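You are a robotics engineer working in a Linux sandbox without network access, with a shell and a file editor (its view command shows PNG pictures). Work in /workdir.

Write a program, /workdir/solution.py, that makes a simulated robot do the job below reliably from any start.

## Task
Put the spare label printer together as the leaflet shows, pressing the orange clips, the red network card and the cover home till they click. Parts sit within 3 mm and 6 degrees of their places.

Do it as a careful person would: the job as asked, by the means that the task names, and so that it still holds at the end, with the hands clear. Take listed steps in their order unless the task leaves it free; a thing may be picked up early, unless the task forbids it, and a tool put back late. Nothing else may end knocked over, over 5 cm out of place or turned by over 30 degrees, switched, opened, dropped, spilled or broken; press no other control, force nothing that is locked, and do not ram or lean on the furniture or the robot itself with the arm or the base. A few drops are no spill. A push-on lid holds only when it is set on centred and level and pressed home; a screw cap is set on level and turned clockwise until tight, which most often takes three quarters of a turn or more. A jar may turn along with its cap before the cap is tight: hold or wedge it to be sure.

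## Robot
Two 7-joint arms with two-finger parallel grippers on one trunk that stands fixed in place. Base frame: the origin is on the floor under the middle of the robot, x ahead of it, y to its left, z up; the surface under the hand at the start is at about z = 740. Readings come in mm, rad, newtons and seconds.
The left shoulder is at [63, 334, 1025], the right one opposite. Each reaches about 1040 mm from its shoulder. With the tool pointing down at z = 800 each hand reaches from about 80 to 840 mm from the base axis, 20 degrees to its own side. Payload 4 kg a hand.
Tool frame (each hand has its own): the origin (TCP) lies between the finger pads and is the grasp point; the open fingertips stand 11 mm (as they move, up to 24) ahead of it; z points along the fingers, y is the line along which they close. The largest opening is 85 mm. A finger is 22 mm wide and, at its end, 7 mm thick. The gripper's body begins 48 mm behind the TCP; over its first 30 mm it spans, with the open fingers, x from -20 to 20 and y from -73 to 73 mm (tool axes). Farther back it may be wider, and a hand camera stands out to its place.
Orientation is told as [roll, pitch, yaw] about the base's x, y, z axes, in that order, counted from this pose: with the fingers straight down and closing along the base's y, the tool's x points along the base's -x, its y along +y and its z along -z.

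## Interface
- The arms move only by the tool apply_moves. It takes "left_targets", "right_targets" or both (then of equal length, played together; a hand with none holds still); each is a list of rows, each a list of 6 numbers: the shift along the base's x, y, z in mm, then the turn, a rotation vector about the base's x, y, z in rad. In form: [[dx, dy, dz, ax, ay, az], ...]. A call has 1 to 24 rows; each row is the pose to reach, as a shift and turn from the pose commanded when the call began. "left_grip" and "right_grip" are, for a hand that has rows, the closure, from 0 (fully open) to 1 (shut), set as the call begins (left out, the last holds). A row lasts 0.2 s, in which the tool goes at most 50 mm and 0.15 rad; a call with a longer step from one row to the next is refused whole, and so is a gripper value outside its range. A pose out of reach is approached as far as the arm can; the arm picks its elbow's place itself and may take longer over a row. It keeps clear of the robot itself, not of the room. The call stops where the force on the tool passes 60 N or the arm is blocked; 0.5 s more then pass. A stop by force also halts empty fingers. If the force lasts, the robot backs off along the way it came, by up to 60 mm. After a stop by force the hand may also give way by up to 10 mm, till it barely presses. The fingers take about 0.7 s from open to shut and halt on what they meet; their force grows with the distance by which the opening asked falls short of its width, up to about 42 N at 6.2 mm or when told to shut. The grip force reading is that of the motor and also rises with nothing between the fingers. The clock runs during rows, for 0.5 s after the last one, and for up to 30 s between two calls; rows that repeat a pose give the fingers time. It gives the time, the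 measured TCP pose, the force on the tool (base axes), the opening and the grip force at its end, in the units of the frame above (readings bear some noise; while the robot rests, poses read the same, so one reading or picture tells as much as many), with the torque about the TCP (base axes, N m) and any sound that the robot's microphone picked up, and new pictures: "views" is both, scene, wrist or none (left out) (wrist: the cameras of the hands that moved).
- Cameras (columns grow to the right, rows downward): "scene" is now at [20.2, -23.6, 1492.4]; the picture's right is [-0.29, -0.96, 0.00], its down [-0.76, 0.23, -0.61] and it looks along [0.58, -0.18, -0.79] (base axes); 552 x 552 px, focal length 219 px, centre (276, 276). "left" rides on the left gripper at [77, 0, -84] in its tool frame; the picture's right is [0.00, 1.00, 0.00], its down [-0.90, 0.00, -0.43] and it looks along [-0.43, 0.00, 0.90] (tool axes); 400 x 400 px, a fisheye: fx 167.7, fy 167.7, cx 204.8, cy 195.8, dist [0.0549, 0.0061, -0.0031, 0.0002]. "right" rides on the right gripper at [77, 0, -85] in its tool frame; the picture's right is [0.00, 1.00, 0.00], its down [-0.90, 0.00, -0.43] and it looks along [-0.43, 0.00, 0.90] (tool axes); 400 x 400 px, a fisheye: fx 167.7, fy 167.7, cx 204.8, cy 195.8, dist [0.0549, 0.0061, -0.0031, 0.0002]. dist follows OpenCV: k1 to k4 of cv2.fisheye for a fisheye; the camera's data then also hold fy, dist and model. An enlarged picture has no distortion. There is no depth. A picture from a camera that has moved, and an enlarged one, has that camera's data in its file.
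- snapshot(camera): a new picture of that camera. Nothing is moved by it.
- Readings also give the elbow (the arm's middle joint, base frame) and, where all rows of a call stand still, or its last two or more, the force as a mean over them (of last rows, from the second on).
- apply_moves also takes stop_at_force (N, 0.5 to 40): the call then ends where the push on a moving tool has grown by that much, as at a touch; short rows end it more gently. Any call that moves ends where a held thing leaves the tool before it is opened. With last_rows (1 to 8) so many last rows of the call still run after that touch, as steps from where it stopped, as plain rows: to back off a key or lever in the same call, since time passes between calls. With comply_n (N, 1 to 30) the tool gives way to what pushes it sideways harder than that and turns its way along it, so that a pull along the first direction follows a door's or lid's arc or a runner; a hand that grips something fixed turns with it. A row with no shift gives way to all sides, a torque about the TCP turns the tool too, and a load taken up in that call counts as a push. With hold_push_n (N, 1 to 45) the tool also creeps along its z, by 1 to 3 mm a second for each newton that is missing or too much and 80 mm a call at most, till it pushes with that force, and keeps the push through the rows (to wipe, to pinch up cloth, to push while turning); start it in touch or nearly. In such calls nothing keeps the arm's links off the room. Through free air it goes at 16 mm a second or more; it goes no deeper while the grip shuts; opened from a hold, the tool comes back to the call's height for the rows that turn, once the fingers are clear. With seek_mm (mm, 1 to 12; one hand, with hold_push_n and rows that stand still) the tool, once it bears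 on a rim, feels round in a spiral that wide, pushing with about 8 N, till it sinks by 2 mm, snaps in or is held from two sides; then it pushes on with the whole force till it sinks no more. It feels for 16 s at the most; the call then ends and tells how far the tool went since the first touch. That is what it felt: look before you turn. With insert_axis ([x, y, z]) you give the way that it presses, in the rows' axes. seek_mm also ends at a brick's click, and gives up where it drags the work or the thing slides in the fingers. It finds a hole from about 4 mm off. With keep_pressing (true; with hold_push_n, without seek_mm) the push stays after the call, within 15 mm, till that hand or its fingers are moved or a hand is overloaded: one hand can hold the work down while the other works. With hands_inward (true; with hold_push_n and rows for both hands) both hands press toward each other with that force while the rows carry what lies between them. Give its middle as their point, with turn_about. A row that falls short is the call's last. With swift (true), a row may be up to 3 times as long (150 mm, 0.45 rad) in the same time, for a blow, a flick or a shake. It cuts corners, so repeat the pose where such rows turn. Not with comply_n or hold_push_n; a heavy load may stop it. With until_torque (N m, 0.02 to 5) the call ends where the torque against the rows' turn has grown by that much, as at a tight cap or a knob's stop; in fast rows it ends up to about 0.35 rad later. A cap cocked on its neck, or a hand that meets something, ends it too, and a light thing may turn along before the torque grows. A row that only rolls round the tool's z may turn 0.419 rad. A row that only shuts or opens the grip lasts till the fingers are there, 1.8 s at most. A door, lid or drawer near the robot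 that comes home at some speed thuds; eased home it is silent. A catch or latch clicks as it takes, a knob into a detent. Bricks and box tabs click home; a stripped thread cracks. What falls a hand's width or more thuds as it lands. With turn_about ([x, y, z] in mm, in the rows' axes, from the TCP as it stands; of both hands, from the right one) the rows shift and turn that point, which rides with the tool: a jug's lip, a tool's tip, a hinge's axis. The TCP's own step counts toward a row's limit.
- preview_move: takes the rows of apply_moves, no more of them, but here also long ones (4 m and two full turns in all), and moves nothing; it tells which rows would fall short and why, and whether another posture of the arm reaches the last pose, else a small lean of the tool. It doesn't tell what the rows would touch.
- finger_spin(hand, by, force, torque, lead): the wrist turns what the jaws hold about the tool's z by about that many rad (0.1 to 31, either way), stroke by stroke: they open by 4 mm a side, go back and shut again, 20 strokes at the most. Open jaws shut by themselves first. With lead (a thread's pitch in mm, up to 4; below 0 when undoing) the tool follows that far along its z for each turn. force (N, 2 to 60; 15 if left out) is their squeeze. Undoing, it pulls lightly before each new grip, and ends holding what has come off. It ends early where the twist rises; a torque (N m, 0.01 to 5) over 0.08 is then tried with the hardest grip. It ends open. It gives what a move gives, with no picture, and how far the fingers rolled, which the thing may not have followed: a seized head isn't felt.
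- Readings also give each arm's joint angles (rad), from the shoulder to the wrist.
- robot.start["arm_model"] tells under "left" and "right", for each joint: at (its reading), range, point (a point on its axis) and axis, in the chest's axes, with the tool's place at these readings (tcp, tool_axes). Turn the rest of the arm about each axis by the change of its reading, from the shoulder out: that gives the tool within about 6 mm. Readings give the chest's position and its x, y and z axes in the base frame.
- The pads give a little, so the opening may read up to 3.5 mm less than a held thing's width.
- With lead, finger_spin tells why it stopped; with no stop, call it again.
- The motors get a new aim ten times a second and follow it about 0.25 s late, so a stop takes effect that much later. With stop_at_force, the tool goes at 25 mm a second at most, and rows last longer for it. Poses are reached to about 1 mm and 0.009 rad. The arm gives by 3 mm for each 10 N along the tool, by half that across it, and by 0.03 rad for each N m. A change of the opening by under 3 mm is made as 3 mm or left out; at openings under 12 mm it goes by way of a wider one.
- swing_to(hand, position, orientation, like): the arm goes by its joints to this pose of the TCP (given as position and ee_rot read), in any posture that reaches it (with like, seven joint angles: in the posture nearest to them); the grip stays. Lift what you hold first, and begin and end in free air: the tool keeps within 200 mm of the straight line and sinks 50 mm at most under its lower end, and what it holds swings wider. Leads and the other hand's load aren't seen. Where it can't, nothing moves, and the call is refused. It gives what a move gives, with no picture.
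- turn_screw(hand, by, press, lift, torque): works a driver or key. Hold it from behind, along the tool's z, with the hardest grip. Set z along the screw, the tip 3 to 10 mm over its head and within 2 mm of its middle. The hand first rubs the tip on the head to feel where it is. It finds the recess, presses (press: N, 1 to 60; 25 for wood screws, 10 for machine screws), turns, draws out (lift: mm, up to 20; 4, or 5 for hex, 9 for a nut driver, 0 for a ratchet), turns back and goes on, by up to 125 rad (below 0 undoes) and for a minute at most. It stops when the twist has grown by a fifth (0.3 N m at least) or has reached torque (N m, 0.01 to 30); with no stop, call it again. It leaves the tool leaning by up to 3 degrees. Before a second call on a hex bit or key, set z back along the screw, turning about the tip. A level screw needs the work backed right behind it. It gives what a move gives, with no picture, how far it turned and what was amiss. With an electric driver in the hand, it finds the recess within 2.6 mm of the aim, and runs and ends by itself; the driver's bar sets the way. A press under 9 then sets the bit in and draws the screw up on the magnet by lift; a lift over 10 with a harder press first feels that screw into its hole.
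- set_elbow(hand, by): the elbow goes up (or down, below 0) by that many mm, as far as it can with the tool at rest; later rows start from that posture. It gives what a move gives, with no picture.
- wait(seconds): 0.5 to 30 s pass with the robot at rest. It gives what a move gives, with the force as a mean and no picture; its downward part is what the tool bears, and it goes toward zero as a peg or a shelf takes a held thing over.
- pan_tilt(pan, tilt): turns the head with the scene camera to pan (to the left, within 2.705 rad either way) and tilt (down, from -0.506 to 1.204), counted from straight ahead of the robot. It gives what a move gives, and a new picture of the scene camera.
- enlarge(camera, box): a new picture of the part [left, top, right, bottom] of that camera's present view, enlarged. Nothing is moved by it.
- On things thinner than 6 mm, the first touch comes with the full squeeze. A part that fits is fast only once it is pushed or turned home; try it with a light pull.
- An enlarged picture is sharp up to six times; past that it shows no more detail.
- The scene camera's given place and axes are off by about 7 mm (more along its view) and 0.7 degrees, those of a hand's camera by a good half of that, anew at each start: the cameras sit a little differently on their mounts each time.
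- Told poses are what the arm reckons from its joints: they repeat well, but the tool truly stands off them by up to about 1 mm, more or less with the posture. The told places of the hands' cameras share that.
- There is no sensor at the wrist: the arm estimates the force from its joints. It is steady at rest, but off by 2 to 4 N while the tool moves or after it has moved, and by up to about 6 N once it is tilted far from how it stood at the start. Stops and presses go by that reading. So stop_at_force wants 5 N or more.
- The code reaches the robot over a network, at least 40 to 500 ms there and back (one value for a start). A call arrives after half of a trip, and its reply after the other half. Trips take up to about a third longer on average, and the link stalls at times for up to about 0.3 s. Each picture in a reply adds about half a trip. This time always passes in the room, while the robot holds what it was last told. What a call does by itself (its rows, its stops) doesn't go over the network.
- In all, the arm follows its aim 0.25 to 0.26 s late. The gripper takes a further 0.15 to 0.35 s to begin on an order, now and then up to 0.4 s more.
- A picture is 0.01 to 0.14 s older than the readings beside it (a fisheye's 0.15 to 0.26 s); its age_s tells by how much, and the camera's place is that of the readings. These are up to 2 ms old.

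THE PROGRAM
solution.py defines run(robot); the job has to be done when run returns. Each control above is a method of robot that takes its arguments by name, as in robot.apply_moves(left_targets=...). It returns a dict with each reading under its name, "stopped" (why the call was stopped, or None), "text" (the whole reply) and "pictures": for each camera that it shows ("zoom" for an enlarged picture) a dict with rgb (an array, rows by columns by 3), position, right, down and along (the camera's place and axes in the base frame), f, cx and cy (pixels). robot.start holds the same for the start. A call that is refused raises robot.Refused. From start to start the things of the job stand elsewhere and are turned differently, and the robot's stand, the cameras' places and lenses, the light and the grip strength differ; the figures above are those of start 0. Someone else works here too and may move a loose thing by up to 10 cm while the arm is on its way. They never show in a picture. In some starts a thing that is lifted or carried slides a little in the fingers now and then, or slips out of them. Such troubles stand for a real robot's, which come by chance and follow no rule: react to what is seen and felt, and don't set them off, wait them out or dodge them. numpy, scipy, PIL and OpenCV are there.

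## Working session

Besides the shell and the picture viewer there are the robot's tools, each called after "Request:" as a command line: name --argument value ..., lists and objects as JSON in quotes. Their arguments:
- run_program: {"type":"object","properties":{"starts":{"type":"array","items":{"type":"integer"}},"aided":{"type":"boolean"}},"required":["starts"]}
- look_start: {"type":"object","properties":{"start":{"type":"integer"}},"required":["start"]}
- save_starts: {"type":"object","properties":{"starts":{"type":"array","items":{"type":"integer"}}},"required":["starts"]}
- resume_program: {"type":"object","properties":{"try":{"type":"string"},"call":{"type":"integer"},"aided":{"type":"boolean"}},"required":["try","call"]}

Start 0 reads:
t: 0.0
left_position: [374.7, 34.4, 1008.9]
left_ee_rot: [0.0, 0.0, 0.002]
left_wrist_force: [0.0, 0.0, 0.0]
left_moment: [0.0, 0.0, 0.0]
left_opening: 85.1
left_grasp_force: 0.0
left_joint angles: [0.672, 0.332, -0.108, 1.58, 0.037, 1.23, 2.354]
left_elbow: [170.0, 249.0, 1423.2]
right_position: [447.4, -308.6, 1056.4]
right_ee_rot: [0.0, -0.002, 0.0]
right_wrist_force: [0.0, 0.0, 0.0]
right_moment: [0.0, 0.0, 0.0]
right_opening: 85.1
right_grasp_force: 0.0
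right_joint angles: [-0.843, 0.63, -1.546, 1.58, 0.63, 1.55, 2.428]
right_elbow: [213.0, -519.0, 1368.9]
chest position: [0.2, 0.2, 1024.8]
chest axes: [[1.0, 0.0004, 0.0], [-0.0004, 1.0, 0.0], [0.0, 0.0, 1.0]]
head pan, tilt: [-0.3, 0.913]
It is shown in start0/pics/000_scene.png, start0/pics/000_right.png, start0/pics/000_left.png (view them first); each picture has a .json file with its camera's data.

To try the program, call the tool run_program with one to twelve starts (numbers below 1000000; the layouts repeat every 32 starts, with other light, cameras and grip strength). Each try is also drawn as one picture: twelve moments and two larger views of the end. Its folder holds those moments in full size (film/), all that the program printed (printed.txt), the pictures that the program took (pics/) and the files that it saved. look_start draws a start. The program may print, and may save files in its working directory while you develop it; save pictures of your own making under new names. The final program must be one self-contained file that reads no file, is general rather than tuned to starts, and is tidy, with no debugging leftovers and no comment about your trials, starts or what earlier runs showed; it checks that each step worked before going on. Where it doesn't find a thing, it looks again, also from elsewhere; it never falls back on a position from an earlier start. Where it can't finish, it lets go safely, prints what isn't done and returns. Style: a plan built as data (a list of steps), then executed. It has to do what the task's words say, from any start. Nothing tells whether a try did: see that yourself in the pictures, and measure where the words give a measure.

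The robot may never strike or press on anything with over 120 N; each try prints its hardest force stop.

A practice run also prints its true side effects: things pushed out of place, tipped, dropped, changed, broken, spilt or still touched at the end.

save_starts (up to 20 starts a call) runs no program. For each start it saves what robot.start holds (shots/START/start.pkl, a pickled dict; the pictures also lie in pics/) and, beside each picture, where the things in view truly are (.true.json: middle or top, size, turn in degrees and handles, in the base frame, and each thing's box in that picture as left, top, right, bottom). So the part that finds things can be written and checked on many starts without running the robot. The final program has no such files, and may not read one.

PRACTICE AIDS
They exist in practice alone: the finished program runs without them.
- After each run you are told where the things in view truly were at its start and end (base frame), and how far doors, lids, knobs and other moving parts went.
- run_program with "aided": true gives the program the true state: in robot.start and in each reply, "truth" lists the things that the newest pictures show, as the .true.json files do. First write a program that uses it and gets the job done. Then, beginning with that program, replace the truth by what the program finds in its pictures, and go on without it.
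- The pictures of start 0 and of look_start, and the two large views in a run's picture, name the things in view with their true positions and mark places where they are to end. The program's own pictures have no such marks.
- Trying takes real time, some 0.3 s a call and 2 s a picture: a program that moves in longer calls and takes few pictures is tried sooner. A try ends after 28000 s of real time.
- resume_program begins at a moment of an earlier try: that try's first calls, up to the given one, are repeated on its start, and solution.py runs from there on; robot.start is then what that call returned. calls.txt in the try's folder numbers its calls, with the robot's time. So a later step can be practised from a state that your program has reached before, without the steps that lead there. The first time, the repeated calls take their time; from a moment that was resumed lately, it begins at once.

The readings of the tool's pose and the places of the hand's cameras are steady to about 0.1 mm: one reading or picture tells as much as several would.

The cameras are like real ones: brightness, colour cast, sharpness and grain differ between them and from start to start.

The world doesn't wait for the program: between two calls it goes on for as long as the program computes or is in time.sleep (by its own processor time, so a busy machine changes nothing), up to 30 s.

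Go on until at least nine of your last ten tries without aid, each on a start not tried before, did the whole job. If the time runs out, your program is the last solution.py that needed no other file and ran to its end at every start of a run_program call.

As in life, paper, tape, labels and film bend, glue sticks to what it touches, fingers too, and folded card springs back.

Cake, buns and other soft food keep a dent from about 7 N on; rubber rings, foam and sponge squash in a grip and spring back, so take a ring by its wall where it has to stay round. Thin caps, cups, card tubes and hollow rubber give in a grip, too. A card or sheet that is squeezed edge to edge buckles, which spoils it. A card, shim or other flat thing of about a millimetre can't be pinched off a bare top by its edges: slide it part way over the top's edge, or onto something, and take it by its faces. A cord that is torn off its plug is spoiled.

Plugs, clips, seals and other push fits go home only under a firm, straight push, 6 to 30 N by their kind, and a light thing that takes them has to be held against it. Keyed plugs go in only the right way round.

```bash
cd /workdir; ls -laR . | head -100; cat start0/pics/*.json; nproc; free -g; python3 -c "import cv2, numpy, scipy; print(cv2.__version__, numpy.__version__, scipy.__version__)"
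```

```text
.:
total 16
drwxr-xr-x  4 agent agent 4096 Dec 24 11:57 .
drwxr-xr-x 22 root  root  4096 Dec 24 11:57 ..
drwxr-xr-x  2 agent agent 4096 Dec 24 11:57 pics
drwxr-xr-x  3 agent agent 4096 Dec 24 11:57 start0

./pics:
total 8
drwxr-xr-x 2 agent agent 4096 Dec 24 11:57 .
drwxr-xr-x 4 agent agent 4096 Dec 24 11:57 ..

./start0:
total 12
drwxr-xr-x 3 agent agent 4096 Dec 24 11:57 .
drwxr-xr-x 4 agent agent 4096 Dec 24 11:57 ..
drwxr-xr-x 2 agent agent 4096 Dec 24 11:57 pics

./start0/pics:
total 836
drwxr-xr-x 2 agent agent   4096 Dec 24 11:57 .
drwxr-xr-x 3 agent agent   4096 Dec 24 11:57 ..
-rw-r--r-- 1 agent agent    266 Jan  1  1970 000_left.json
-rw-r--r-- 1 agent agent 192154 Jan  1  1970 000_left.png
-rw-r--r-- 1 agent agent    269 Jan  1  1970 000_right.json
-rw-r--r-- 1 agent agent 201961 Jan  1  1970 000_right.png
-rw-r--r-- 1 agent agent    196 Jan  1  1970 000_scene.json
-rw-r--r-- 1 agent agent 437481 Jan  1  1970 000_scene.png
{"position": [298.3, 35.1, 1093.5], "right": [-0.0013, 1.0, -0.0006], "down": [0.9021, 0.0014, 0.4316], "along": [0.4316, 0.0, -0.9021], "f": 167.7, "cx": 204.8, "cy": 195.8, "fy": 167.7, "dist": [0.0549, 0.0061, -0.0031, 0.0002], "model": "fisheye", "age_s": 0.244}{"position": [370.0, -309.7, 1141.0], "right": [-0.0006, 1.0, -0.0003], "down": [0.9017, 0.0007, 0.4323], "along": [0.4323, -0.0, -0.9017], "f": 167.7, "cx": 204.8, "cy": 195.8, "fy": 167.7, "dist": [0.0549, 0.0061, -0.0031, 0.0002], "model": "fisheye", "age_s": 0.187}{"position": [20.2, -23.6, 1492.4], "right": [-0.2946, -0.9556, 0.0], "down": [-0.7562, 0.2331, -0.6114], "along": [0.5842, -0.1801, -0.7913], "f": 219.0, "cx": 276.0, "cy": 276.0, "age_s": 0.045}2
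               total        used        free      shared  buff/cache   available
Mem:               3           0           3           0           0           3
Swap:              0           0           0
4.12.0 2.3.5 1.16.1
```

View /workdir/start0/pics/000_scene.png

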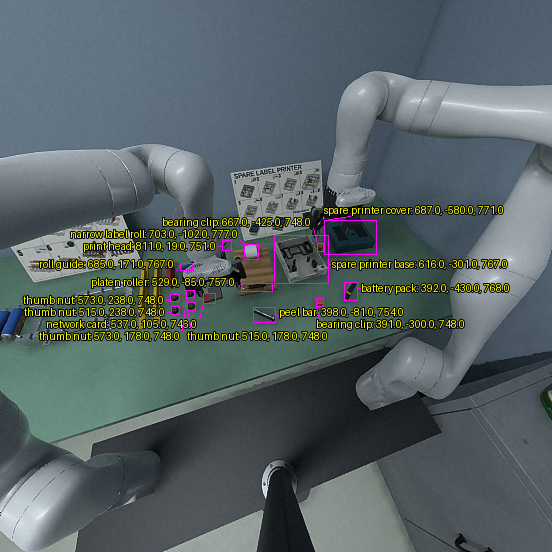

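View /workdir/start0/pics/000_left.png

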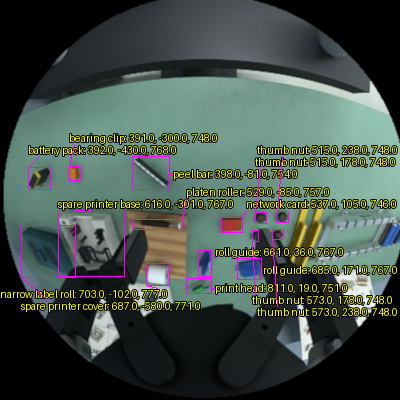

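View /workdir/start0/pics/000_right.png

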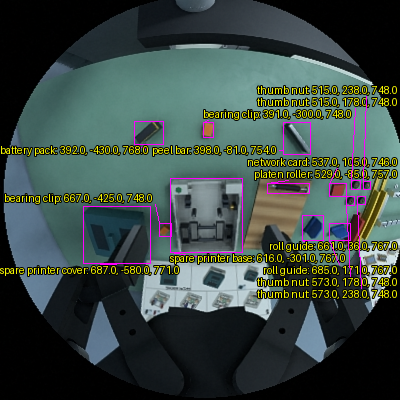

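Request:
save_starts --starts '[0,1,2,3,4,5,6,7,8,9,10,11,12,13,14,15]'

```text
shots/0: start.pkl, pics/000_scene.true.json, pics/000_right.true.json, pics/000_left.true.json
shots/1: start.pkl, pics/000_scene.true.json, pics/000_right.true.json, pics/000_left.true.json
shots/2: start.pkl, pics/000_scene.true.json, pics/000_right.true.json, pics/000_left.true.json
shots/3: start.pkl, pics/000_scene.true.json, pics/000_right.true.json, pics/000_left.true.json
shots/4: start.pkl, pics/000_scene.true.json, pics/000_right.true.json, pics/000_left.true.json
shots/5: start.pkl, pics/000_scene.true.json, pics/000_right.true.json, pics/000_left.true.json
shots/6: start.pkl, pics/000_scene.true.json, pics/000_right.true.json, pics/000_left.true.json
shots/7: start.pkl, pics/000_scene.true.json, pics/000_right.true.json, pics/000_left.true.json
shots/8: start.pkl, pics/000_scene.true.json, pics/000_right.true.json, pics/000_left.true.json
shots/9: start.pkl, pics/000_scene.true.json, pics/000_right.true.json, pics/000_left.true.json
shots/10: start.pkl, pics/000_scene.true.json, pics/000_right.true.json, pics/000_left.true.json
shots/11: start.pkl, pics/000_scene.true.json, pics/000_right.true.json, pics/000_left.true.json
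shots/12: start.pkl, pics/000_scene.true.json, pics/000_right.true.json, pics/000_left.true.json
shots/13: start.pkl, pics/000_scene.true.json, pics/000_right.true.json, pics/000_left.true.json
shots/14: start.pkl, pics/000_scene.true.json, pics/000_right.true.json, pics/000_left.true.json
shots/15: start.pkl, pics/000_scene.true.json, pics/000_right.true.json, pics/000_left.true.json
```

Request:
look_start --start 1

```text
t: 0.0
left_position: [375.5, 7.0, 1094.6]
left_ee_rot: [0.0, 0.0, 0.0]
left_wrist_force: [0.0, 0.0, 0.0]
left_moment: [0.0, 0.0, 0.0]
left_opening: 85.1
left_grasp_force: 0.0
left_joint angles: [0.801, 0.333, 0.01, 1.295, -0.003, 1.513, 2.351]
left_elbow: [160.1, 234.9, 1422.0]
right_position: [477.4, -467.1, 1019.2]
right_ee_rot: [0.0, 0.0, 0.002]
right_wrist_force: [0.0, 0.0, 0.0]
right_moment: [0.0, 0.0, 0.0]
right_opening: 85.1
right_grasp_force: 0.2
right_joint angles: [0.281, 0.417, 0.888, 1.557, -0.33, 1.323, -2.494]
right_elbow: [230.0, -289.0, 1407.1]
chest position: [-0.0, -0.1, 1024.7]
chest axes: [[1.0, 0.0004, 0.0], [-0.0004, 1.0, 0.0], [0.0, 0.0, 1.0]]
head pan, tilt: [-0.33, 0.911]
pictures: runs/002_start1/pics/000_scene.png, runs/002_start1/pics/000_right.png, runs/002_start1/pics/000_left.png
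```

```bash
cd /workdir; python3 -c "
import json
for s in [0,1]:
    d=json.load(open(f'shots/{s}/pics/000_scene.true.json'))
    print(type(d))
    for t in (d if isinstance(d,list) else d.items()): print(t)
import pickle
d=pickle.load(open('shots/0/start.pkl','rb'))
for k,v in d.items():
    if k=='pictures':
        for c,p in v.items(): print(c,{a:(b if a!='rgb' else b.shape) for a,b in p.items()})
    else: print(k,repr(v))
"
```

```text
<class 'dict'>
('time_s', 0.0)
('things', [{'name': 'spare printer base', 'centre': [616.0, -301.0, 767.0], 'size': [168.0, 208.0, 55.0], 'yaw': -89.0, 'tilt': 0, 'foot_top_z': [740.0, 795.0], 'box': [274, 235, 328, 283]}, {'name': 'platen roller', 'centre': [529.0, -85.0, 757.0], 'size': [18.0, 18.0, 125.0], 'yaw': -5.0, 'tilt': 90, 'foot_top_z': [747.0, 768.0], 'box': [241, 283, 272, 291]}, {'name': 'print head', 'centre': [811.0, 19.0, 751.0], 'size': [82.0, 50.0, 22.0], 'yaw': 132.0, 'tilt': 0, 'foot_top_z': [740.0, 762.0], 'box': [222, 240, 231, 250]}, {'name': 'peel bar', 'centre': [398.0, -81.0, 754.0], 'size': [88.0, 10.0, 28.0], 'yaw': 47.0, 'tilt': 0, 'foot_top_z': [740.0, 768.0], 'box': [253, 307, 275, 322]}, {'name': 'narrow label roll', 'centre': [703.0, -102.0, 777.0], 'size': [58.0, 58.0, 52.0], 'yaw': -5.0, 'tilt': 90, 'foot_top_z': [748.0, 806.0], 'box': [244, 244, 258, 259]}, {'name': 'roll guide', 'centre': [661.0, 36.0, 767.0], 'size': [16.0, 60.0, 54.0], 'yaw': -111.0, 'tilt': 0, 'foot_top_z': [740.0, 794.0]}, {'name': 'roll guide', 'centre': [685.0, 171.0, 767.0], 'size': [16.0, 60.0, 54.0], 'yaw': -169.0, 'tilt': 0, 'foot_top_z': [740.0, 794.0], 'box': [180, 263, 192, 270]}, {'name': 'battery pack', 'centre': [392.0, -430.0, 768.0], 'size': [18.0, 50.0, 56.0], 'yaw': 36.0, 'tilt': 0, 'foot_top_z': [740.0, 796.0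], 'box': [344, 282, 357, 300]}, {'name': 'bearing clip', 'centre': [391.0, -300.0, 748.0], 'size': [20.0, 29.0, 17.0], 'yaw': -101.0, 'tilt': 0, 'foot_top_z': [740.0, 757.0], 'box': [316, 298, 323, 306]}, {'name': 'bearing clip', 'centre': [667.0, -425.0, 748.0], 'size': [20.0, 29.0, 17.0], 'yaw': -133.0, 'tilt': 0, 'foot_top_z': [740.0, 757.0], 'box': [317, 243, 323, 251]}, {'name': 'network card', 'centre': [537.0, 105.0, 746.0], 'size': [12.0, 36.0, 52.0], 'yaw': 92.0, 'tilt': 90, 'foot_top_z': [740.0, 752.0], 'box': [203, 293, 215, 303]}, {'name': 'spare printer cover', 'centre': [687.0, -580.0, 771.0], 'size': [168.0, 183.0, 63.0], 'yaw': 175.0, 'tilt': 0, 'foot_top_z': [740.0, 803.0], 'box': [324, 220, 376, 254]}, {'name': 'thumb nut', 'centre': [515.0, 178.0, 748.0], 'size': [27.0, 27.0, 16.0], 'yaw': 90.0, 'tilt': 0, 'foot_top_z': [740.0, 756.0], 'box': [187, 302, 195, 310]}, {'name': 'thumb nut', 'centre': [573.0, 178.0, 748.0], 'size': [27.0, 27.0, 16.0], 'yaw': 90.0, 'tilt': 0, 'foot_top_z': [740.0, 756.0], 'box': [186, 290, 194, 297]}, {'name': 'thumb nut', 'centre': [515.0, 238.0, 748.0], 'size': [27.0, 27.0, 16.0], 'yaw': 90.0, 'tilt': 0, 'foot_top_z': [740.0, 756.0], 'box': [171, 306, 179, 314]}, {'name': 'thumb nut', 'centre': [573.0, 238.0, 748.0], 'size': [27.0, 27.0, 16.0], 'yaw': 90.0, 'tilt': 0, 'foot_top_z': [740.0, 756.0], 'box': [170, 294, 179, 301]}])
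<class 'dict'>
('time_s', 0.0)
('things', [{'name': 'spare printer base', 'centre': [654.0, -310.0, 767.0], 'size': [168.0, 208.0, 55.0], 'yaw': -104.0, 'tilt': 0, 'foot_top_z': [740.0, 795.0], 'box': [272, 231, 322, 279]}, {'name': 'platen roller', 'centre': [566.0, -99.0, 757.0], 'size': [18.0, 18.0, 125.0], 'yaw': 6.0, 'tilt': 90, 'foot_top_z': [747.0, 768.0], 'box': [232, 280, 266, 294]}, {'name': 'print head', 'centre': [392.0, -341.0, 751.0], 'size': [82.0, 50.0, 22.0], 'yaw': -39.0, 'tilt': 0, 'foot_top_z': [740.0, 762.0], 'box': [321, 297, 340, 318]}, {'name': 'peel bar', 'centre': [467.0, 26.0, 754.0], 'size': [88.0, 10.0, 28.0], 'yaw': -89.0, 'tilt': 0, 'foot_top_z': [740.0, 768.0], 'box': [207, 312, 235, 326]}, {'name': 'narrow label roll', 'centre': [741.0, -85.0, 777.0], 'size': [58.0, 58.0, 52.0], 'yaw': 6.0, 'tilt': 90, 'foot_top_z': [748.0, 806.0], 'box': [226, 241, 243, 258]}, {'name': 'roll guide', 'centre': [647.0, 89.0, 767.0], 'size': [16.0, 60.0, 54.0], 'yaw': -128.0, 'tilt': 0, 'foot_top_z': [740.0, 794.0], 'box': [187, 274, 201, 292]}, {'name': 'roll guide', 'centre': [409.0, -61.0, 767.0], 'size': [16.0, 60.0, 54.0], 'yaw': -138.0, 'tilt': 0, 'foot_top_z': [740.0, 794.0], 'box': [243, 314, 258, 336]}, {'name': 'battery pack', 'centre': [489.0, -542.0, 768.0], 'size': [18.0, 50.0, 56.0], 'yaw': -132.0, 'tilt': 0, 'foot_top_z': [740.0, 796.0], 'box': [363, 259, 374, 278]}, {'name': 'bearing clip', 'centre': [497.0, -332.0, 748.0], 'size': [20.0, 29.0, 17.0], 'yaw': -178.0, 'tilt': 0, 'foot_top_z': [740.0, 757.0], 'box': [311, 280, 321, 289]}, {'name': 'bearing clip', 'centre': [614.0, -454.0, 748.0], 'size': [20.0, 29.0, 17.0], 'yaw': 16.0, 'tilt': 0, 'foot_top_z': [740.0, 757.0], 'box': [327, 251, 336, 259]}, {'name': 'network card', 'centre': [457.0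, 118.0, 746.0], 'size': [12.0, 36.0, 52.0], 'yaw': -134.0, 'tilt': 90, 'foot_top_z': [740.0, 752.0], 'box': [184, 323, 204, 339]}, {'name': 'spare printer cover', 'centre': [704.0, -659.0, 771.0], 'size': [168.0, 183.0, 63.0], 'yaw': 96.0, 'tilt': 0, 'foot_top_z': [740.0, 803.0], 'box': [337, 207, 397, 250]}, {'name': 'thumb nut', 'centre': [515.0, 178.0, 748.0], 'size': [27.0, 27.0, 16.0], 'yaw': 90.0, 'tilt': 0, 'foot_top_z': [740.0, 756.0], 'box': [168, 316, 178, 325]}, {'name': 'thumb nut', 'centre': [573.0, 178.0, 748.0], 'size': [27.0, 27.0, 16.0], 'yaw': 90.0, 'tilt': 0, 'foot_top_z': [740.0, 756.0], 'box': [167, 302, 176, 311]}, {'name': 'thumb nut', 'centre': [515.0, 238.0, 748.0], 'size': [27.0, 27.0, 16.0], 'yaw': 90.0, 'tilt': 0, 'foot_top_z': [740.0, 756.0], 'box': [149, 322, 159, 331]}])
stopped None
text 't: 0.0\nleft_position: [374.7, 34.4, 1008.9]\nleft_ee_rot: [0.0, 0.0, 0.002]\nleft_wrist_force: [0.0, 0.0, 0.0]\nleft_moment: [0.0, 0.0, 0.0]\nleft_opening: 85.1\nleft_grasp_force: 0.0\nleft_joint angles: [0.672, 0.332, -0.108, 1.58, 0.037, 1.23, 2.354]\nleft_elbow: [170.0, 249.0, 1423.2]\nright_position: [447.4, -308.6, 1056.4]\nright_ee_rot: [0.0, -0.002, 0.0]\nright_wrist_force: [0.0, 0.0, 0.0]\nright_moment: [0.0, 0.0, 0.0]\nright_opening: 85.1\nright_grasp_force: 0.0\nright_joint angles: [-0.843, 0.63, -1.546, 1.58, 0.63, 1.55, 2.428]\nright_elbow: [213.0, -519.0, 1368.9]\nchest position: [0.2, 0.2, 1024.8]\nchest axes: [[1.0, 0.0004, 0.0], [-0.0004, 1.0, 0.0], [0.0, 0.0, 1.0]]\nhead pan, tilt: [-0.3, 0.913]'
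t 0.0
left_position [374.7, 34.4, 1008.9]
left_ee_rot [0.0, 0.0, 0.002]
left_wrist_force [0.0, 0.0, 0.0]
left_moment [0.0, 0.0, 0.0]
left_opening 85.1
left_grasp_force 0.0
left_joint angles [0.672, 0.332, -0.108, 1.58, 0.037, 1.23, 2.354]
left_elbow [170.0, 249.0, 1423.2]
right_position [447.4, -308.6, 1056.4]
right_ee_rot [0.0, -0.002, 0.0]
right_wrist_force [0.0, 0.0, 0.0]
right_moment [0.0, 0.0, 0.0]
right_opening 85.1
right_grasp_force 0.0
right_joint angles [-0.843, 0.63, -1.546, 1.58, 0.63, 1.55, 2.428]
right_elbow [213.0, -519.0, 1368.9]
chest position [0.2, 0.2, 1024.8]
chest axes [[1.0, 0.0004, 0.0], [-0.0004, 1.0, 0.0], [0.0, 0.0, 1.0]]
head pan, tilt [-0.3, 0.913]
scene {'position': array([  20.2,  -23.6, 1492.4]), 'right': array([-0.2946, -0.9556,  0.    ]), 'down': array([-0.7562,  0.2331, -0.6114]), 'along': array([ 0.5842, -0.1801, -0.7913]), 'f': 219.0, 'cx': 276.0, 'cy': 276.0, 'age_s': 0.045, 'rgb': (552, 552, 3)}
right {'position': array([ 370. , -309.7, 1141. ]), 'right': array([-6.e-04,  1.e+00, -3.e-04]), 'down': array([9.017e-01, 7.000e-04, 4.323e-01]), 'along': array([ 0.4323, -0.    , -0.9017]), 'f': 167.7, 'cx': 204.8, 'cy': 195.8, 'fy': 167.7, 'dist': array([ 0.0549,  0.0061, -0.0031,  0.0002]), 'model': 'fisheye', 'age_s': 0.187, 'rgb': (400, 400, 3)}
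left {'position': array([ 298.3,   35.1, 1093.5]), 'right': array([-1.3e-03,  1.0e+00, -6.0e-04]), 'down': array([0.9021, 0.0014, 0.4316]), 'along': array([ 0.4316,  0.    , -0.9021]), 'f': 167.7, 'cx': 204.8, 'cy': 195.8, 'fy': 167.7, 'dist': array([ 0.0549,  0.0061, -0.0031,  0.0002]), 'model': 'fisheye', 'age_s': 0.244, 'rgb': (400, 400, 3)}
arm_model {'left': {'at': [0.67248, 0.33249, -0.10838, 1.57952, 0.03752, 1.23116, 2.35358], 'range': [[-3.05433, 3.05433], [-2.19911, 2.19911], [-3.05433, 3.05433], [0.03491, 2.53073], [-3.05433, 3.05433], [-2.04204, 2.04204], [-3.05433, 3.05433]], 'point': [[60.0, 330.0, -128.4], [63.3, 334.2, 0.0], [121.0, 296.4, 198.9], [170.3, 249.1, 398.0], [304.5, 105.3, 328.8], [374.9, 34.4, 293.6], [374.8, 34.2, 126.1]], 'axis': [[0.0, 0.0, -1.0], [0.623, 0.7823, 0.0], [0.2553, -0.2033, 0.9453], [0.6993, 0.714, -0.0353], [0.6654, -0.6682, -0.3327], [0.7086, 0.7056, 0.0], [0.0003, -0.0002, -1.0]], 'slides': [False, False, False, False, False, False, False], 'tcp': [374.8, 34.2, -15.9], 'tool_axes': [[-1.0, -0.0005, -0.0003], [-0.0005, 1.0, -0.0002], [0.0003, -0.0002, -1.0]]}, 'right': {'at': [-0.84282, 0.63006, -1.54723, 1.57882, 0.63041, 1.54933, 2.42775], 'range': [[-3.05433, 3.05433], [-2.19911, 2.19911], [-3.05433, 3.05433], [0.03491, 2.53073], [-3.05433, 3.05433], [-2.04204, 2.04204], [-3.05433, 3.05433]], 'point': [[60.0, -330.0, -128.4], [56.0, -333.6, 0.0], [133.7, -430.3, 170.0], [212.9, -518.9, 343.7], [367.1, -378.6, 343.2], [447.0, -309.1, 341.1], [447.1, -308.9, 173.6]], 'axis': [[0.0, 0.0, 1.0], [0.7465, 0.6654, 0.0], [-0.392, 0.4398, -0.808], [-0.5199, 0.6187, 0.589], [-0.7558, -0.6545, 0.0205], [-0.6546, 0.756, -0.0005], [-0.0011, -0.0003, 1.0]], 'slides': [False, False, False, False, False, False, False], 'tcp': [447.3, -308.9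, 31.6], 'tool_axes': [[-1.0, 0.0001, -0.0011], [0.0001, 1.0, 0.0003], [0.0011, 0.0003, -1.0]]}}
```

View /workdir/runs/002_start1/pics/000_scene.png

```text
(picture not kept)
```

```bash
cd /workdir; cat > solution.py <<'EOF'
import numpy as np
from PIL import Image
def sv(r,name,cam='zoom'):
    Image.fromarray(r['pictures'][cam]['rgb']).save(name+'.png')
    p=r['pictures'][cam]
    print(name,{k:(v if k!='rgb' else v.shape) for k,v in p.items()})
def run(robot):
    r=robot.enlarge(camera='scene',box=[215,135,335,255]); sv(r,'leaf'); print(r['text'])
    r=robot.enlarge(camera='scene',box=[220,140,280,215]); sv(r,'leaf_a')
    r=robot.enlarge(camera='scene',box=[270,140,330,215]); sv(r,'leaf_b')
    r=robot.enlarge(camera='scene',box=[262,222,332,292]); sv(r,'base')
    r=robot.enlarge(camera='right',box=[100,100,300,300]); sv(r,'rz')
    r=robot.swing_to(hand='right',position=[700,-280,1000],orientation=[0,-0.6,0]); print(r['text'])
    r=robot.snapshot(camera='right'); sv(r,'r2','right')
    r=robot.enlarge(camera='right',box=[100,100,300,300]); sv(r,'rz2')
EOF
```

```text
(no output)
```

Request:
run_program --starts '[1]'

```text
start 1: the program ran to its end; ended at 4 s after 8 calls; force stops 0; side effects: none; picture: runs/003_start1/film.png
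truly, at the start (base frame, mm): spare printer base middle [654.0, -310.0, 767.0], turned -104.0 degrees; platen roller middle [566.0, -99.0, 757.0], turned 6.0 degrees; print head middle [392.0, -341.0, 751.0], turned -39.0 degrees; peel bar middle [467.0, 26.0, 754.0], turned -89.0 degrees; narrow label roll middle [741.0, -85.0, 777.0], turned 6.0 degrees; roll guide middle [647.0, 89.0, 767.0], turned -128.0 degrees; roll guide middle [409.0, -61.0, 767.0], turned -138.0 degrees; battery pack middle [489.0, -542.0, 768.0], turned -132.0 degrees; bearing clip middle [497.0, -332.0, 748.0], turned -178.0 degrees; bearing clip middle [614.0, -454.0, 748.0], turned 16.0 degrees; network card middle [457.0, 118.0, 746.0], turned -134.0 degrees; spare printer cover middle [704.0, -659.0, 771.0], turned 96.0 degrees; thumb nut middle [515.0, 178.0, 748.0], turned 90.0 degrees; thumb nut middle [573.0, 178.0, 748.0], turned 90.0 degrees; thumb nut middle [515.0, 238.0, 748.0], turned 90.0 degrees
truly, at the end (base frame, mm): spare printer base middle [654.0, -310.0, 767.0], turned -104.0 degrees; platen roller middle [566.0, -99.0, 757.0], turned 6.0 degrees; print head middle [392.0, -341.0, 751.0], turned -39.0 degrees; peel bar middle [467.0, 26.0, 754.0], turned -89.0 degrees; narrow label roll middle [741.0, -85.0, 777.0], turned 6.0 degrees; roll guide middle [647.0, 89.0, 767.0], turned -128.0 degrees; roll guide middle [409.0, -61.0, 767.0], turned -138.0 degrees; battery pack middle [489.0, -542.0, 768.0], turned -132.0 degrees; bearing clip middle [497.0, -332.0, 748.0], turned -178.0 degrees; bearing clip middle [614.0, -454.0, 748.0], turned 16.0 degrees; network card middle [457.0, 118.0, 746.0], turned -134.0 degrees; spare printer cover middle [704.0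, -659.0, 771.0], turned 96.0 degrees; leaflet middle [919.0, -320.0, 873.0], turned -90.0 degrees; parts board middle [666.0, -92.0, 746.0], turned -84.0 degrees; thumb nut middle [515.0, 178.0, 748.0], turned 90.0 degrees; thumb nut middle [573.0, 178.0, 748.0], turned 90.0 degrees
, 'cx': 280.6, 'cy': 648.6, 'age_s': 0.02, 'rgb': (552, 552, 3)}
4.60 times; it has an f, cx and cy of its own
leaf_a {'position': array([  19.6,  -25.9, 1492.5]), 'right': array([-0.3235, -0.9462,  0.    ]), 'down': array([-0.7479,  0.2557, -0.6126]), 'along': array([ 0.5797, -0.1981, -0.7904]), 'f': 1830.2, 'cx': 467.4, 'cy': 1001.0, 'age_s': 0.027, 'rgb': (552, 552, 3)}
leaf_b {'position': array([  19.6,  -25.9, 1492.5]), 'right': array([-0.3234, -0.9462,  0.    ]), 'down': array([-0.7479,  0.2556, -0.6126]), 'along': array([ 0.5797, -0.1981, -0.7904]), 'f': 1830.2, 'cx': 99.4, 'cy': 1001.0, 'age_s': 0.045, 'rgb': (552, 552, 3)}
base {'position': array([  19.6,  -25.9, 1492.5]), 'right': array([-0.3234, -0.9463,  0.    ]), 'down': array([-0.7479,  0.2556, -0.6126]), 'along': array([ 0.5797, -0.1981, -0.7904]), 'f': 1960.9, 'cx': 110.4, 'cy': 425.8, 'age_s': 0.019, 'rgb': (552, 552, 3)}
rz {'position': array([ 399.5, -467.3, 1104.1]), 'right': array([-0.0013,  1.    , -0.0012]), 'down': array([0.9021, 0.0017, 0.4315]), 'along': array([ 4.315e-01, -5.000e-04, -9.021e-01]), 'f': 264.4, 'cx': 211.9, 'cy': 189.2, 'age_s': 0.201, 'rgb': (400, 400, 3)}
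t: 3.7
left_position: [375.5, 7.1, 1094.5]
left_ee_rot: [0.0, 0.0, 0.0]
left_wrist_force: [0.2, -0.3, 0.4]
left_moment: [0.03, 0.04, -0.03]
left_opening: 85.1
left_grasp_force: 0.2
left_joint angles: [0.801, 0.333, 0.01, 1.295, -0.003, 1.513, 2.351]
left_elbow: [160.1, 234.9, 1422.0]
right_position: [699.6, -279.4, 999.8]
right_ee_rot: [-0.002, -0.598, 0.0]
right_wrist_force: [-3.1, -0.2, 0.0]
right_moment: [0.05, -0.31, 0.07]
right_opening: 85.1
right_grasp_force: 0.0
right_joint angles: [0.756, 0.644, 1.079, 1.611, -0.951, 0.728, -2.503]
right_elbow: [253.1, -160.0, 1358.0]
chest position: [-0.0, -0.1, 1024.7]
chest axes: [[1.0, 0.0001, 0.0], [-0.0001, 1.0, 0.0], [0.0, 0.0, 1.0]]
head pan, tilt: [-0.33, 0.911]
r2 {'position': array([ 587.7, -279.6, 1026.7]), 'right': array([ 3.0e-04,  1.0e+00, -1.5e-03]), 'down': array([0.5028, 0.0011, 0.8644]), 'along': array([ 0.8644, -0.001 , -0.5028]), 'f': 167.7, 'cx': 204.8, 'cy': 195.8, 'fy': 167.7, 'dist': array([ 0.0549,  0.0061, -0.0031,  0.0002]), 'model': 'fisheye', 'age_s': 0.198, 'rgb': (400, 400, 3)}
rz2 {'position': array([ 587.7, -279.9, 1026.8]), 'right': array([ 4.e-04,  1.e+00, -1.e-03]), 'down': array([5.026e-01, 6.000e-04, 8.645e-01]), 'along': array([ 0.8645, -0.0009, -0.5026]), 'f': 264.4, 'cx': 211.9, 'cy': 189.2, 'age_s': 0.202, 'rgb': (400, 400, 3)}
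```

```bash
cd /workdir; ls -R runs/003_start1; cat runs/003_start1/calls.txt
```

```text
runs/003_start1:
base.png
calls.txt
film
film.png
leaf.png
leaf_a.png
leaf_b.png
pics
printed.txt
r2.png
rz.png
rz2.png
solution.py

runs/003_start1/film:
00_0s.png
01_0s.png
02_0s.png
03_0s.png
04_0s.png
05_0s.png
06_4s.png
07_4s.png
08_4s.png
09_4s.png
10_4s.png
11_4s.png

runs/003_start1/pics:
000_left.json
000_left.png
000_right.json
000_right.png
000_scene.json
000_scene.png
001_zoom.json
001_zoom.png
002_zoom.json
002_zoom.png
003_zoom.json
003_zoom.png
004_zoom.json
004_zoom.png
005_zoom.json
005_zoom.png
007_right.json
007_right.png
008_zoom.json
008_zoom.png
1 0.1 s enlarge
2 0.3 s enlarge
3 0.5 s enlarge
4 0.8 s enlarge
5 1.0 s enlarge
6 3.7 s swing_to
7 3.8 s snapshot
8 3.9 s enlarge
```

View /workdir/runs/003_start1/film.png

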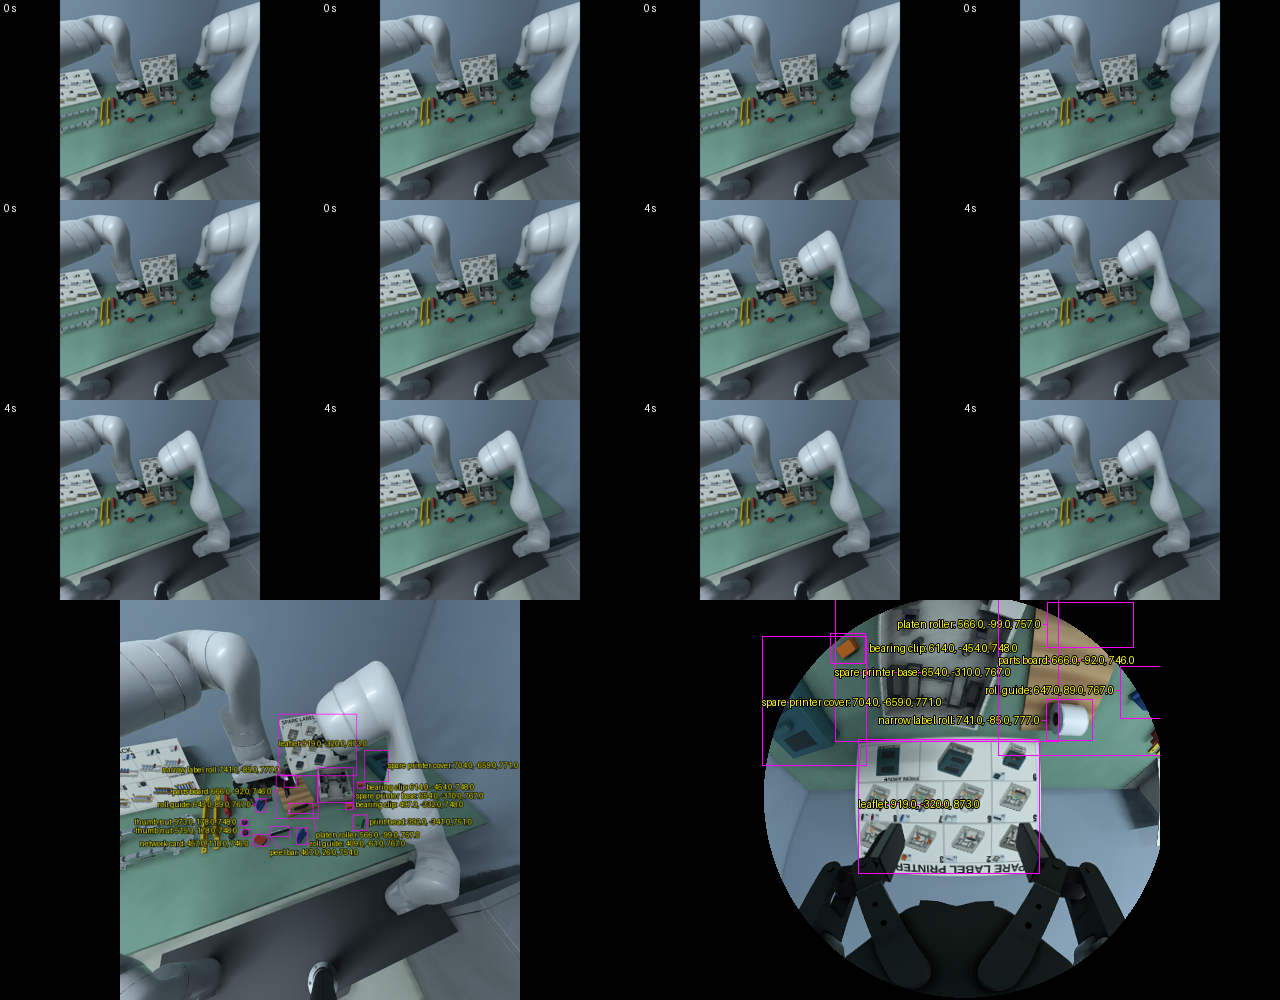

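View /workdir/runs/003_start1/leaf.png

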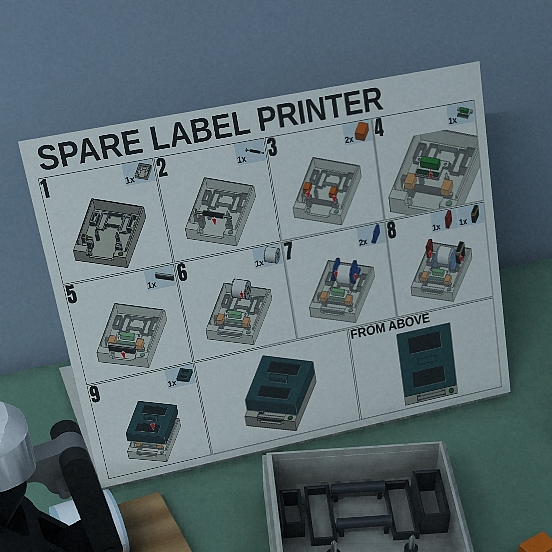

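View /workdir/runs/003_start1/base.png

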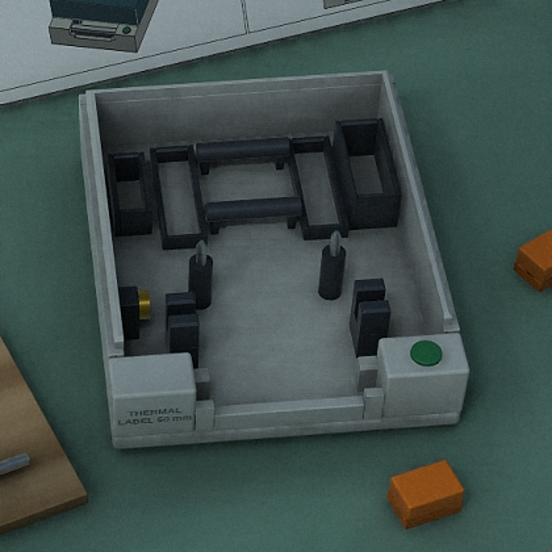

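```bash
mkdir -p /workdir/dev; cd /workdir; cat > dev/common.py <<'EOF'
import numpy as np, json, pickle
from PIL import Image
from scipy.spatial.transform import Rotation as Rot
R0=np.diag([-1.,1,-1])
def rpy2R(rpy): return Rot.from_euler('xyz',rpy).as_matrix()@R0
def R2rpy(R): return Rot.from_matrix(R@R0.T).as_euler('xyz')
def sv(r,name,cam='zoom'):
    p=r['pictures'][cam] if 'pictures' in r else r[cam]
    Image.fromarray(p['rgb']).save(name+'.png')
    json.dump({k:(v.tolist() if hasattr(v,'tolist') else v) for k,v in p.items() if k!='rgb'},open(name+'.json','w'))
def proj(p,X):
    d=np.asarray(X,float)-p['position']
    x,y,z=d@p['right'],d@p['down'],d@p['along']
    if p.get('model')=='fisheye':
        r=np.hypot(x,y)+1e-9; th=np.arctan2(r,z); k=p['dist']
        td=th*(1+k[0]*th**2+k[1]*th**4+k[2]*th**6+k[3]*th**8)
        return np.stack([p['cx']+p['f']*td*x/r,p['cy']+p['fy']*td*y/r],-1)
    return np.stack([p['cx']+p['f']*x/z,p['cy']+p['f']*y/z],-1)
CAM=np.array([77,0,-85.])
class Arm:
    def __init__(s,robot,hand):
        s.r=robot;s.h=hand;s.upd(robot.start)
    def upd(s,r):
        s.last=r;s.p=np.array(r[s.h+'_position'],float);s.R=rpy2R(r[s.h+'_ee_rot']);return r
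    def go(s,p,R=None,grip=None,step=40,astep=0.13,**kw):
        R=s.R if R is None else R
        d=np.array(p,float)-s.p; w=Rot.from_matrix(R@s.R.T).as_rotvec()
        n=max(1,int(np.ceil(max(np.linalg.norm(d)/step,np.linalg.norm(w)/astep))))
        while n>0:
            m=min(n,24)
            rows=[list(map(float,np.r_[d,w]*(i+1)/n)) for i in range(m)]
            a={s.h+'_targets':rows}
            if grip is not None:a[s.h+'_grip']=grip
            r=s.upd(s.r.apply_moves(**a,**kw))
            if r['stopped']: print('STOP',r['stopped']);break
            d=d*(1-m/n);w=w*(1-m/n);n-=m
        return r
    def swing(s,p,R):
        return s.upd(s.r.swing_to(hand=s.h,position=list(map(float,p)),orientation=list(map(float,R2rpy(R)))))
EOF
cat > dev/e1.py <<'EOF'
def zoomat(robot,cam,pic,X,half,name):
    u,v=proj(pic,X)
    r=robot.enlarge(camera=cam,box=[float(u-half),float(v-half),float(u+half),float(v+half)])
    sv(r,name); return r
def run(robot):
    A=Arm(robot,'right')
    R=rpy2R([0,-0.75,0])
    r=A.swing([760,-320,1040],R); print(r['text'])
    r=robot.snapshot(camera='right'); sv(r,'f0','right'); pic=r['pictures']['right']
    for t in r['truth']['things'] if isinstance(r['truth'],dict) else r['truth']: print(t)
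    k=0
    for v in (110,150,190,230):
        for u in (145,185,225,265):
            r=robot.enlarge(camera='right',box=[u-25,v-25,u+25,v+25]); sv(r,'z%02d'%k);k+=1
EOF
cat dev/common.py dev/e1.py > solution.py
```

```text
(no output)
```

Request:
run_program --starts '[1]' --aided true

```text
start 1: the program ran to its end; ended at 6 s after 18 calls; force stops 0; side effects: none; picture: runs/004_start1/film.png
truly, at the start (base frame, mm): spare printer base middle [654.0, -310.0, 767.0], turned -104.0 degrees; platen roller middle [566.0, -99.0, 757.0], turned 6.0 degrees; print head middle [392.0, -341.0, 751.0], turned -39.0 degrees; peel bar middle [467.0, 26.0, 754.0], turned -89.0 degrees; narrow label roll middle [741.0, -85.0, 777.0], turned 6.0 degrees; roll guide middle [647.0, 89.0, 767.0], turned -128.0 degrees; roll guide middle [409.0, -61.0, 767.0], turned -138.0 degrees; battery pack middle [489.0, -542.0, 768.0], turned -132.0 degrees; bearing clip middle [497.0, -332.0, 748.0], turned -178.0 degrees; bearing clip middle [614.0, -454.0, 748.0], turned 16.0 degrees; network card middle [457.0, 118.0, 746.0], turned -134.0 degrees; spare printer cover middle [704.0, -659.0, 771.0], turned 96.0 degrees; thumb nut middle [515.0, 178.0, 748.0], turned 90.0 degrees; thumb nut middle [573.0, 178.0, 748.0], turned 90.0 degrees; thumb nut middle [515.0, 238.0, 748.0], turned 90.0 degrees
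truly, at the end (base frame, mm): spare printer base middle [654.0, -310.0, 767.0], turned -104.0 degrees; platen roller middle [566.0, -99.0, 757.0], turned 6.0 degrees; print head middle [392.0, -341.0, 751.0], turned -39.0 degrees; peel bar middle [467.0, 26.0, 754.0], turned -89.0 degrees; narrow label roll middle [741.0, -85.0, 777.0], turned 6.0 degrees; roll guide middle [647.0, 89.0, 767.0], turned -128.0 degrees; roll guide middle [409.0, -61.0, 767.0], turned -138.0 degrees; battery pack middle [489.0, -542.0, 768.0], turned -132.0 degrees; bearing clip middle [497.0, -332.0, 748.0], turned -178.0 degrees; bearing clip middle [614.0, -454.0, 748.0], turned 16.0 degrees; network card middle [457.0, 118.0, 746.0], turned -134.0 degrees; spare printer cover middle [704.0, -659.0, 771.0], turned 96.0 degrees; leaflet middle [919.0, -320.0, 873.0], turned -90.0 degrees; parts board middle [666.0, -92.0, 746.0], turned -84.0 degrees; thumb nut middle [515.0, 178.0, 748.0], turned 90.0 degrees; thumb nut middle [573.0, 178.0, 748.0], turned 90.0 degrees
 angles: [0.555, 0.611, 0.895, 1.513, -0.986, 0.606, -2.416]
right_elbow: [273.1, -207.0, 1367.0]
chest position: [-0.0, -0.1, 1024.7]
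chest axes: [[1.0, 0.0, 0.0], [0.0, 1.0, 0.0], [0.0, 0.0, 1.0]]
head pan, tilt: [-0.33, 0.911]
{'name': 'spare printer base', 'centre': [654.0, -310.0, 767.0], 'size': [168.0, 208.0, 55.0], 'yaw': -104.0, 'tilt': 0, 'foot_top_z': [740.0, 795.0]}
{'name': 'platen roller', 'centre': [566.0, -99.0, 757.0], 'size': [18.0, 18.0, 125.0], 'yaw': 6.0, 'tilt': 90, 'foot_top_z': [747.0, 768.0]}
{'name': 'print head', 'centre': [392.0, -341.0, 751.0], 'size': [82.0, 50.0, 22.0], 'yaw': -39.0, 'tilt': 0, 'foot_top_z': [740.0, 762.0]}
{'name': 'peel bar', 'centre': [467.0, 26.0, 754.0], 'size': [88.0, 10.0, 28.0], 'yaw': -89.0, 'tilt': 0, 'foot_top_z': [740.0, 768.0]}
{'name': 'narrow label roll', 'centre': [741.0, -85.0, 777.0], 'size': [58.0, 58.0, 52.0], 'yaw': 6.0, 'tilt': 90, 'foot_top_z': [748.0, 806.0]}
{'name': 'roll guide', 'centre': [647.0, 89.0, 767.0], 'size': [16.0, 60.0, 54.0], 'yaw': -128.0, 'tilt': 0, 'foot_top_z': [740.0, 794.0]}
{'name': 'roll guide', 'centre': [409.0, -61.0, 767.0], 'size': [16.0, 60.0, 54.0], 'yaw': -138.0, 'tilt': 0, 'foot_top_z': [740.0, 794.0]}
{'name': 'battery pack', 'centre': [489.0, -542.0, 768.0], 'size': [18.0, 50.0, 56.0], 'yaw': -132.0, 'tilt': 0, 'foot_top_z': [740.0, 796.0]}
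{'name': 'bearing clip', 'centre': [497.0, -332.0, 748.0], 'size': [20.0, 29.0, 17.0], 'yaw': -178.0, 'tilt': 0, 'foot_top_z': [740.0, 757.0]}
{'name': 'bearing clip', 'centre': [614.0, -454.0, 748.0], 'size': [20.0, 29.0, 17.0], 'yaw': 16.0, 'tilt': 0, 'foot_top_z': [740.0, 757.0]}
{'name': 'network card', 'centre': [457.0, 118.0, 746.0], 'size': [12.0, 36.0, 52.0], 'yaw': -134.0, 'tilt': 90, 'foot_top_z': [740.0, 752.0]}
{'name': 'spare printer cover', 'centre': [704.0, -659.0, 771.0], 'size': [168.0, 183.0, 63.0], 'yaw': 96.0, 'tilt': 0, 'foot_top_z': [740.0, 803.0]}
{'name': 'leaflet', 'centre': [919.0, -320.0, 873.0], 'size': [420.0, 193.0, 265.0], 'yaw': -90.0, 'tilt': 0, 'foot_top_z': [740.0, 1005.0]}
{'name': 'parts board', 'centre': [666.0, -92.0, 746.0], 'size': [160.0, 250.0, 12.0], 'yaw': -84.0, 'tilt': 0, 'foot_top_z': [740.0, 752.0]}
{'name': 'thumb nut', 'centre': [515.0, 178.0, 748.0], 'size': [27.0, 27.0, 16.0], 'yaw': 90.0, 'tilt': 0, 'foot_top_z': [740.0, 756.0]}
{'name': 'thumb nut', 'centre': [573.0, 178.0, 748.0], 'size': [27.0, 27.0, 16.0], 'yaw': 90.0, 'tilt': 0, 'foot_top_z': [740.0, 756.0]}
```

```bash
cd /workdir; cat > dev/mont.py <<'EOF'
import sys
from PIL import Image, ImageDraw
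def mont(files,out,cols=3,rot=0,size=None,label=True):
    ims=[Image.open(f).convert('RGB').rotate(rot) for f in files]
    if size: ims=[i.resize((size,int(size*i.height/i.width)),Image.LANCZOS) for i in ims]
    w=max(i.width for i in ims);h=max(i.height for i in ims)
    rows=(len(ims)+cols-1)//cols
    M=Image.new('RGB',(w*cols,h*rows))
    for k,i in enumerate(ims):
        if label: ImageDraw.Draw(i).text((3,3),files[k].split('/')[-1],fill=(255,255,0))
        M.paste(i,((k%cols)*w,(k//cols)*h))
    M.save(out)
if __name__=='__main__':
    a=sys.argv
    mont(a[5:],a[1],int(a[2]),int(a[3]),int(a[4]) or None)
EOF
d=runs/004_start1; python3 dev/mont.py /tmp/m.png 4 180 0 $(ls $d/z*.png | sort -r)
```

```text
(no output)
```

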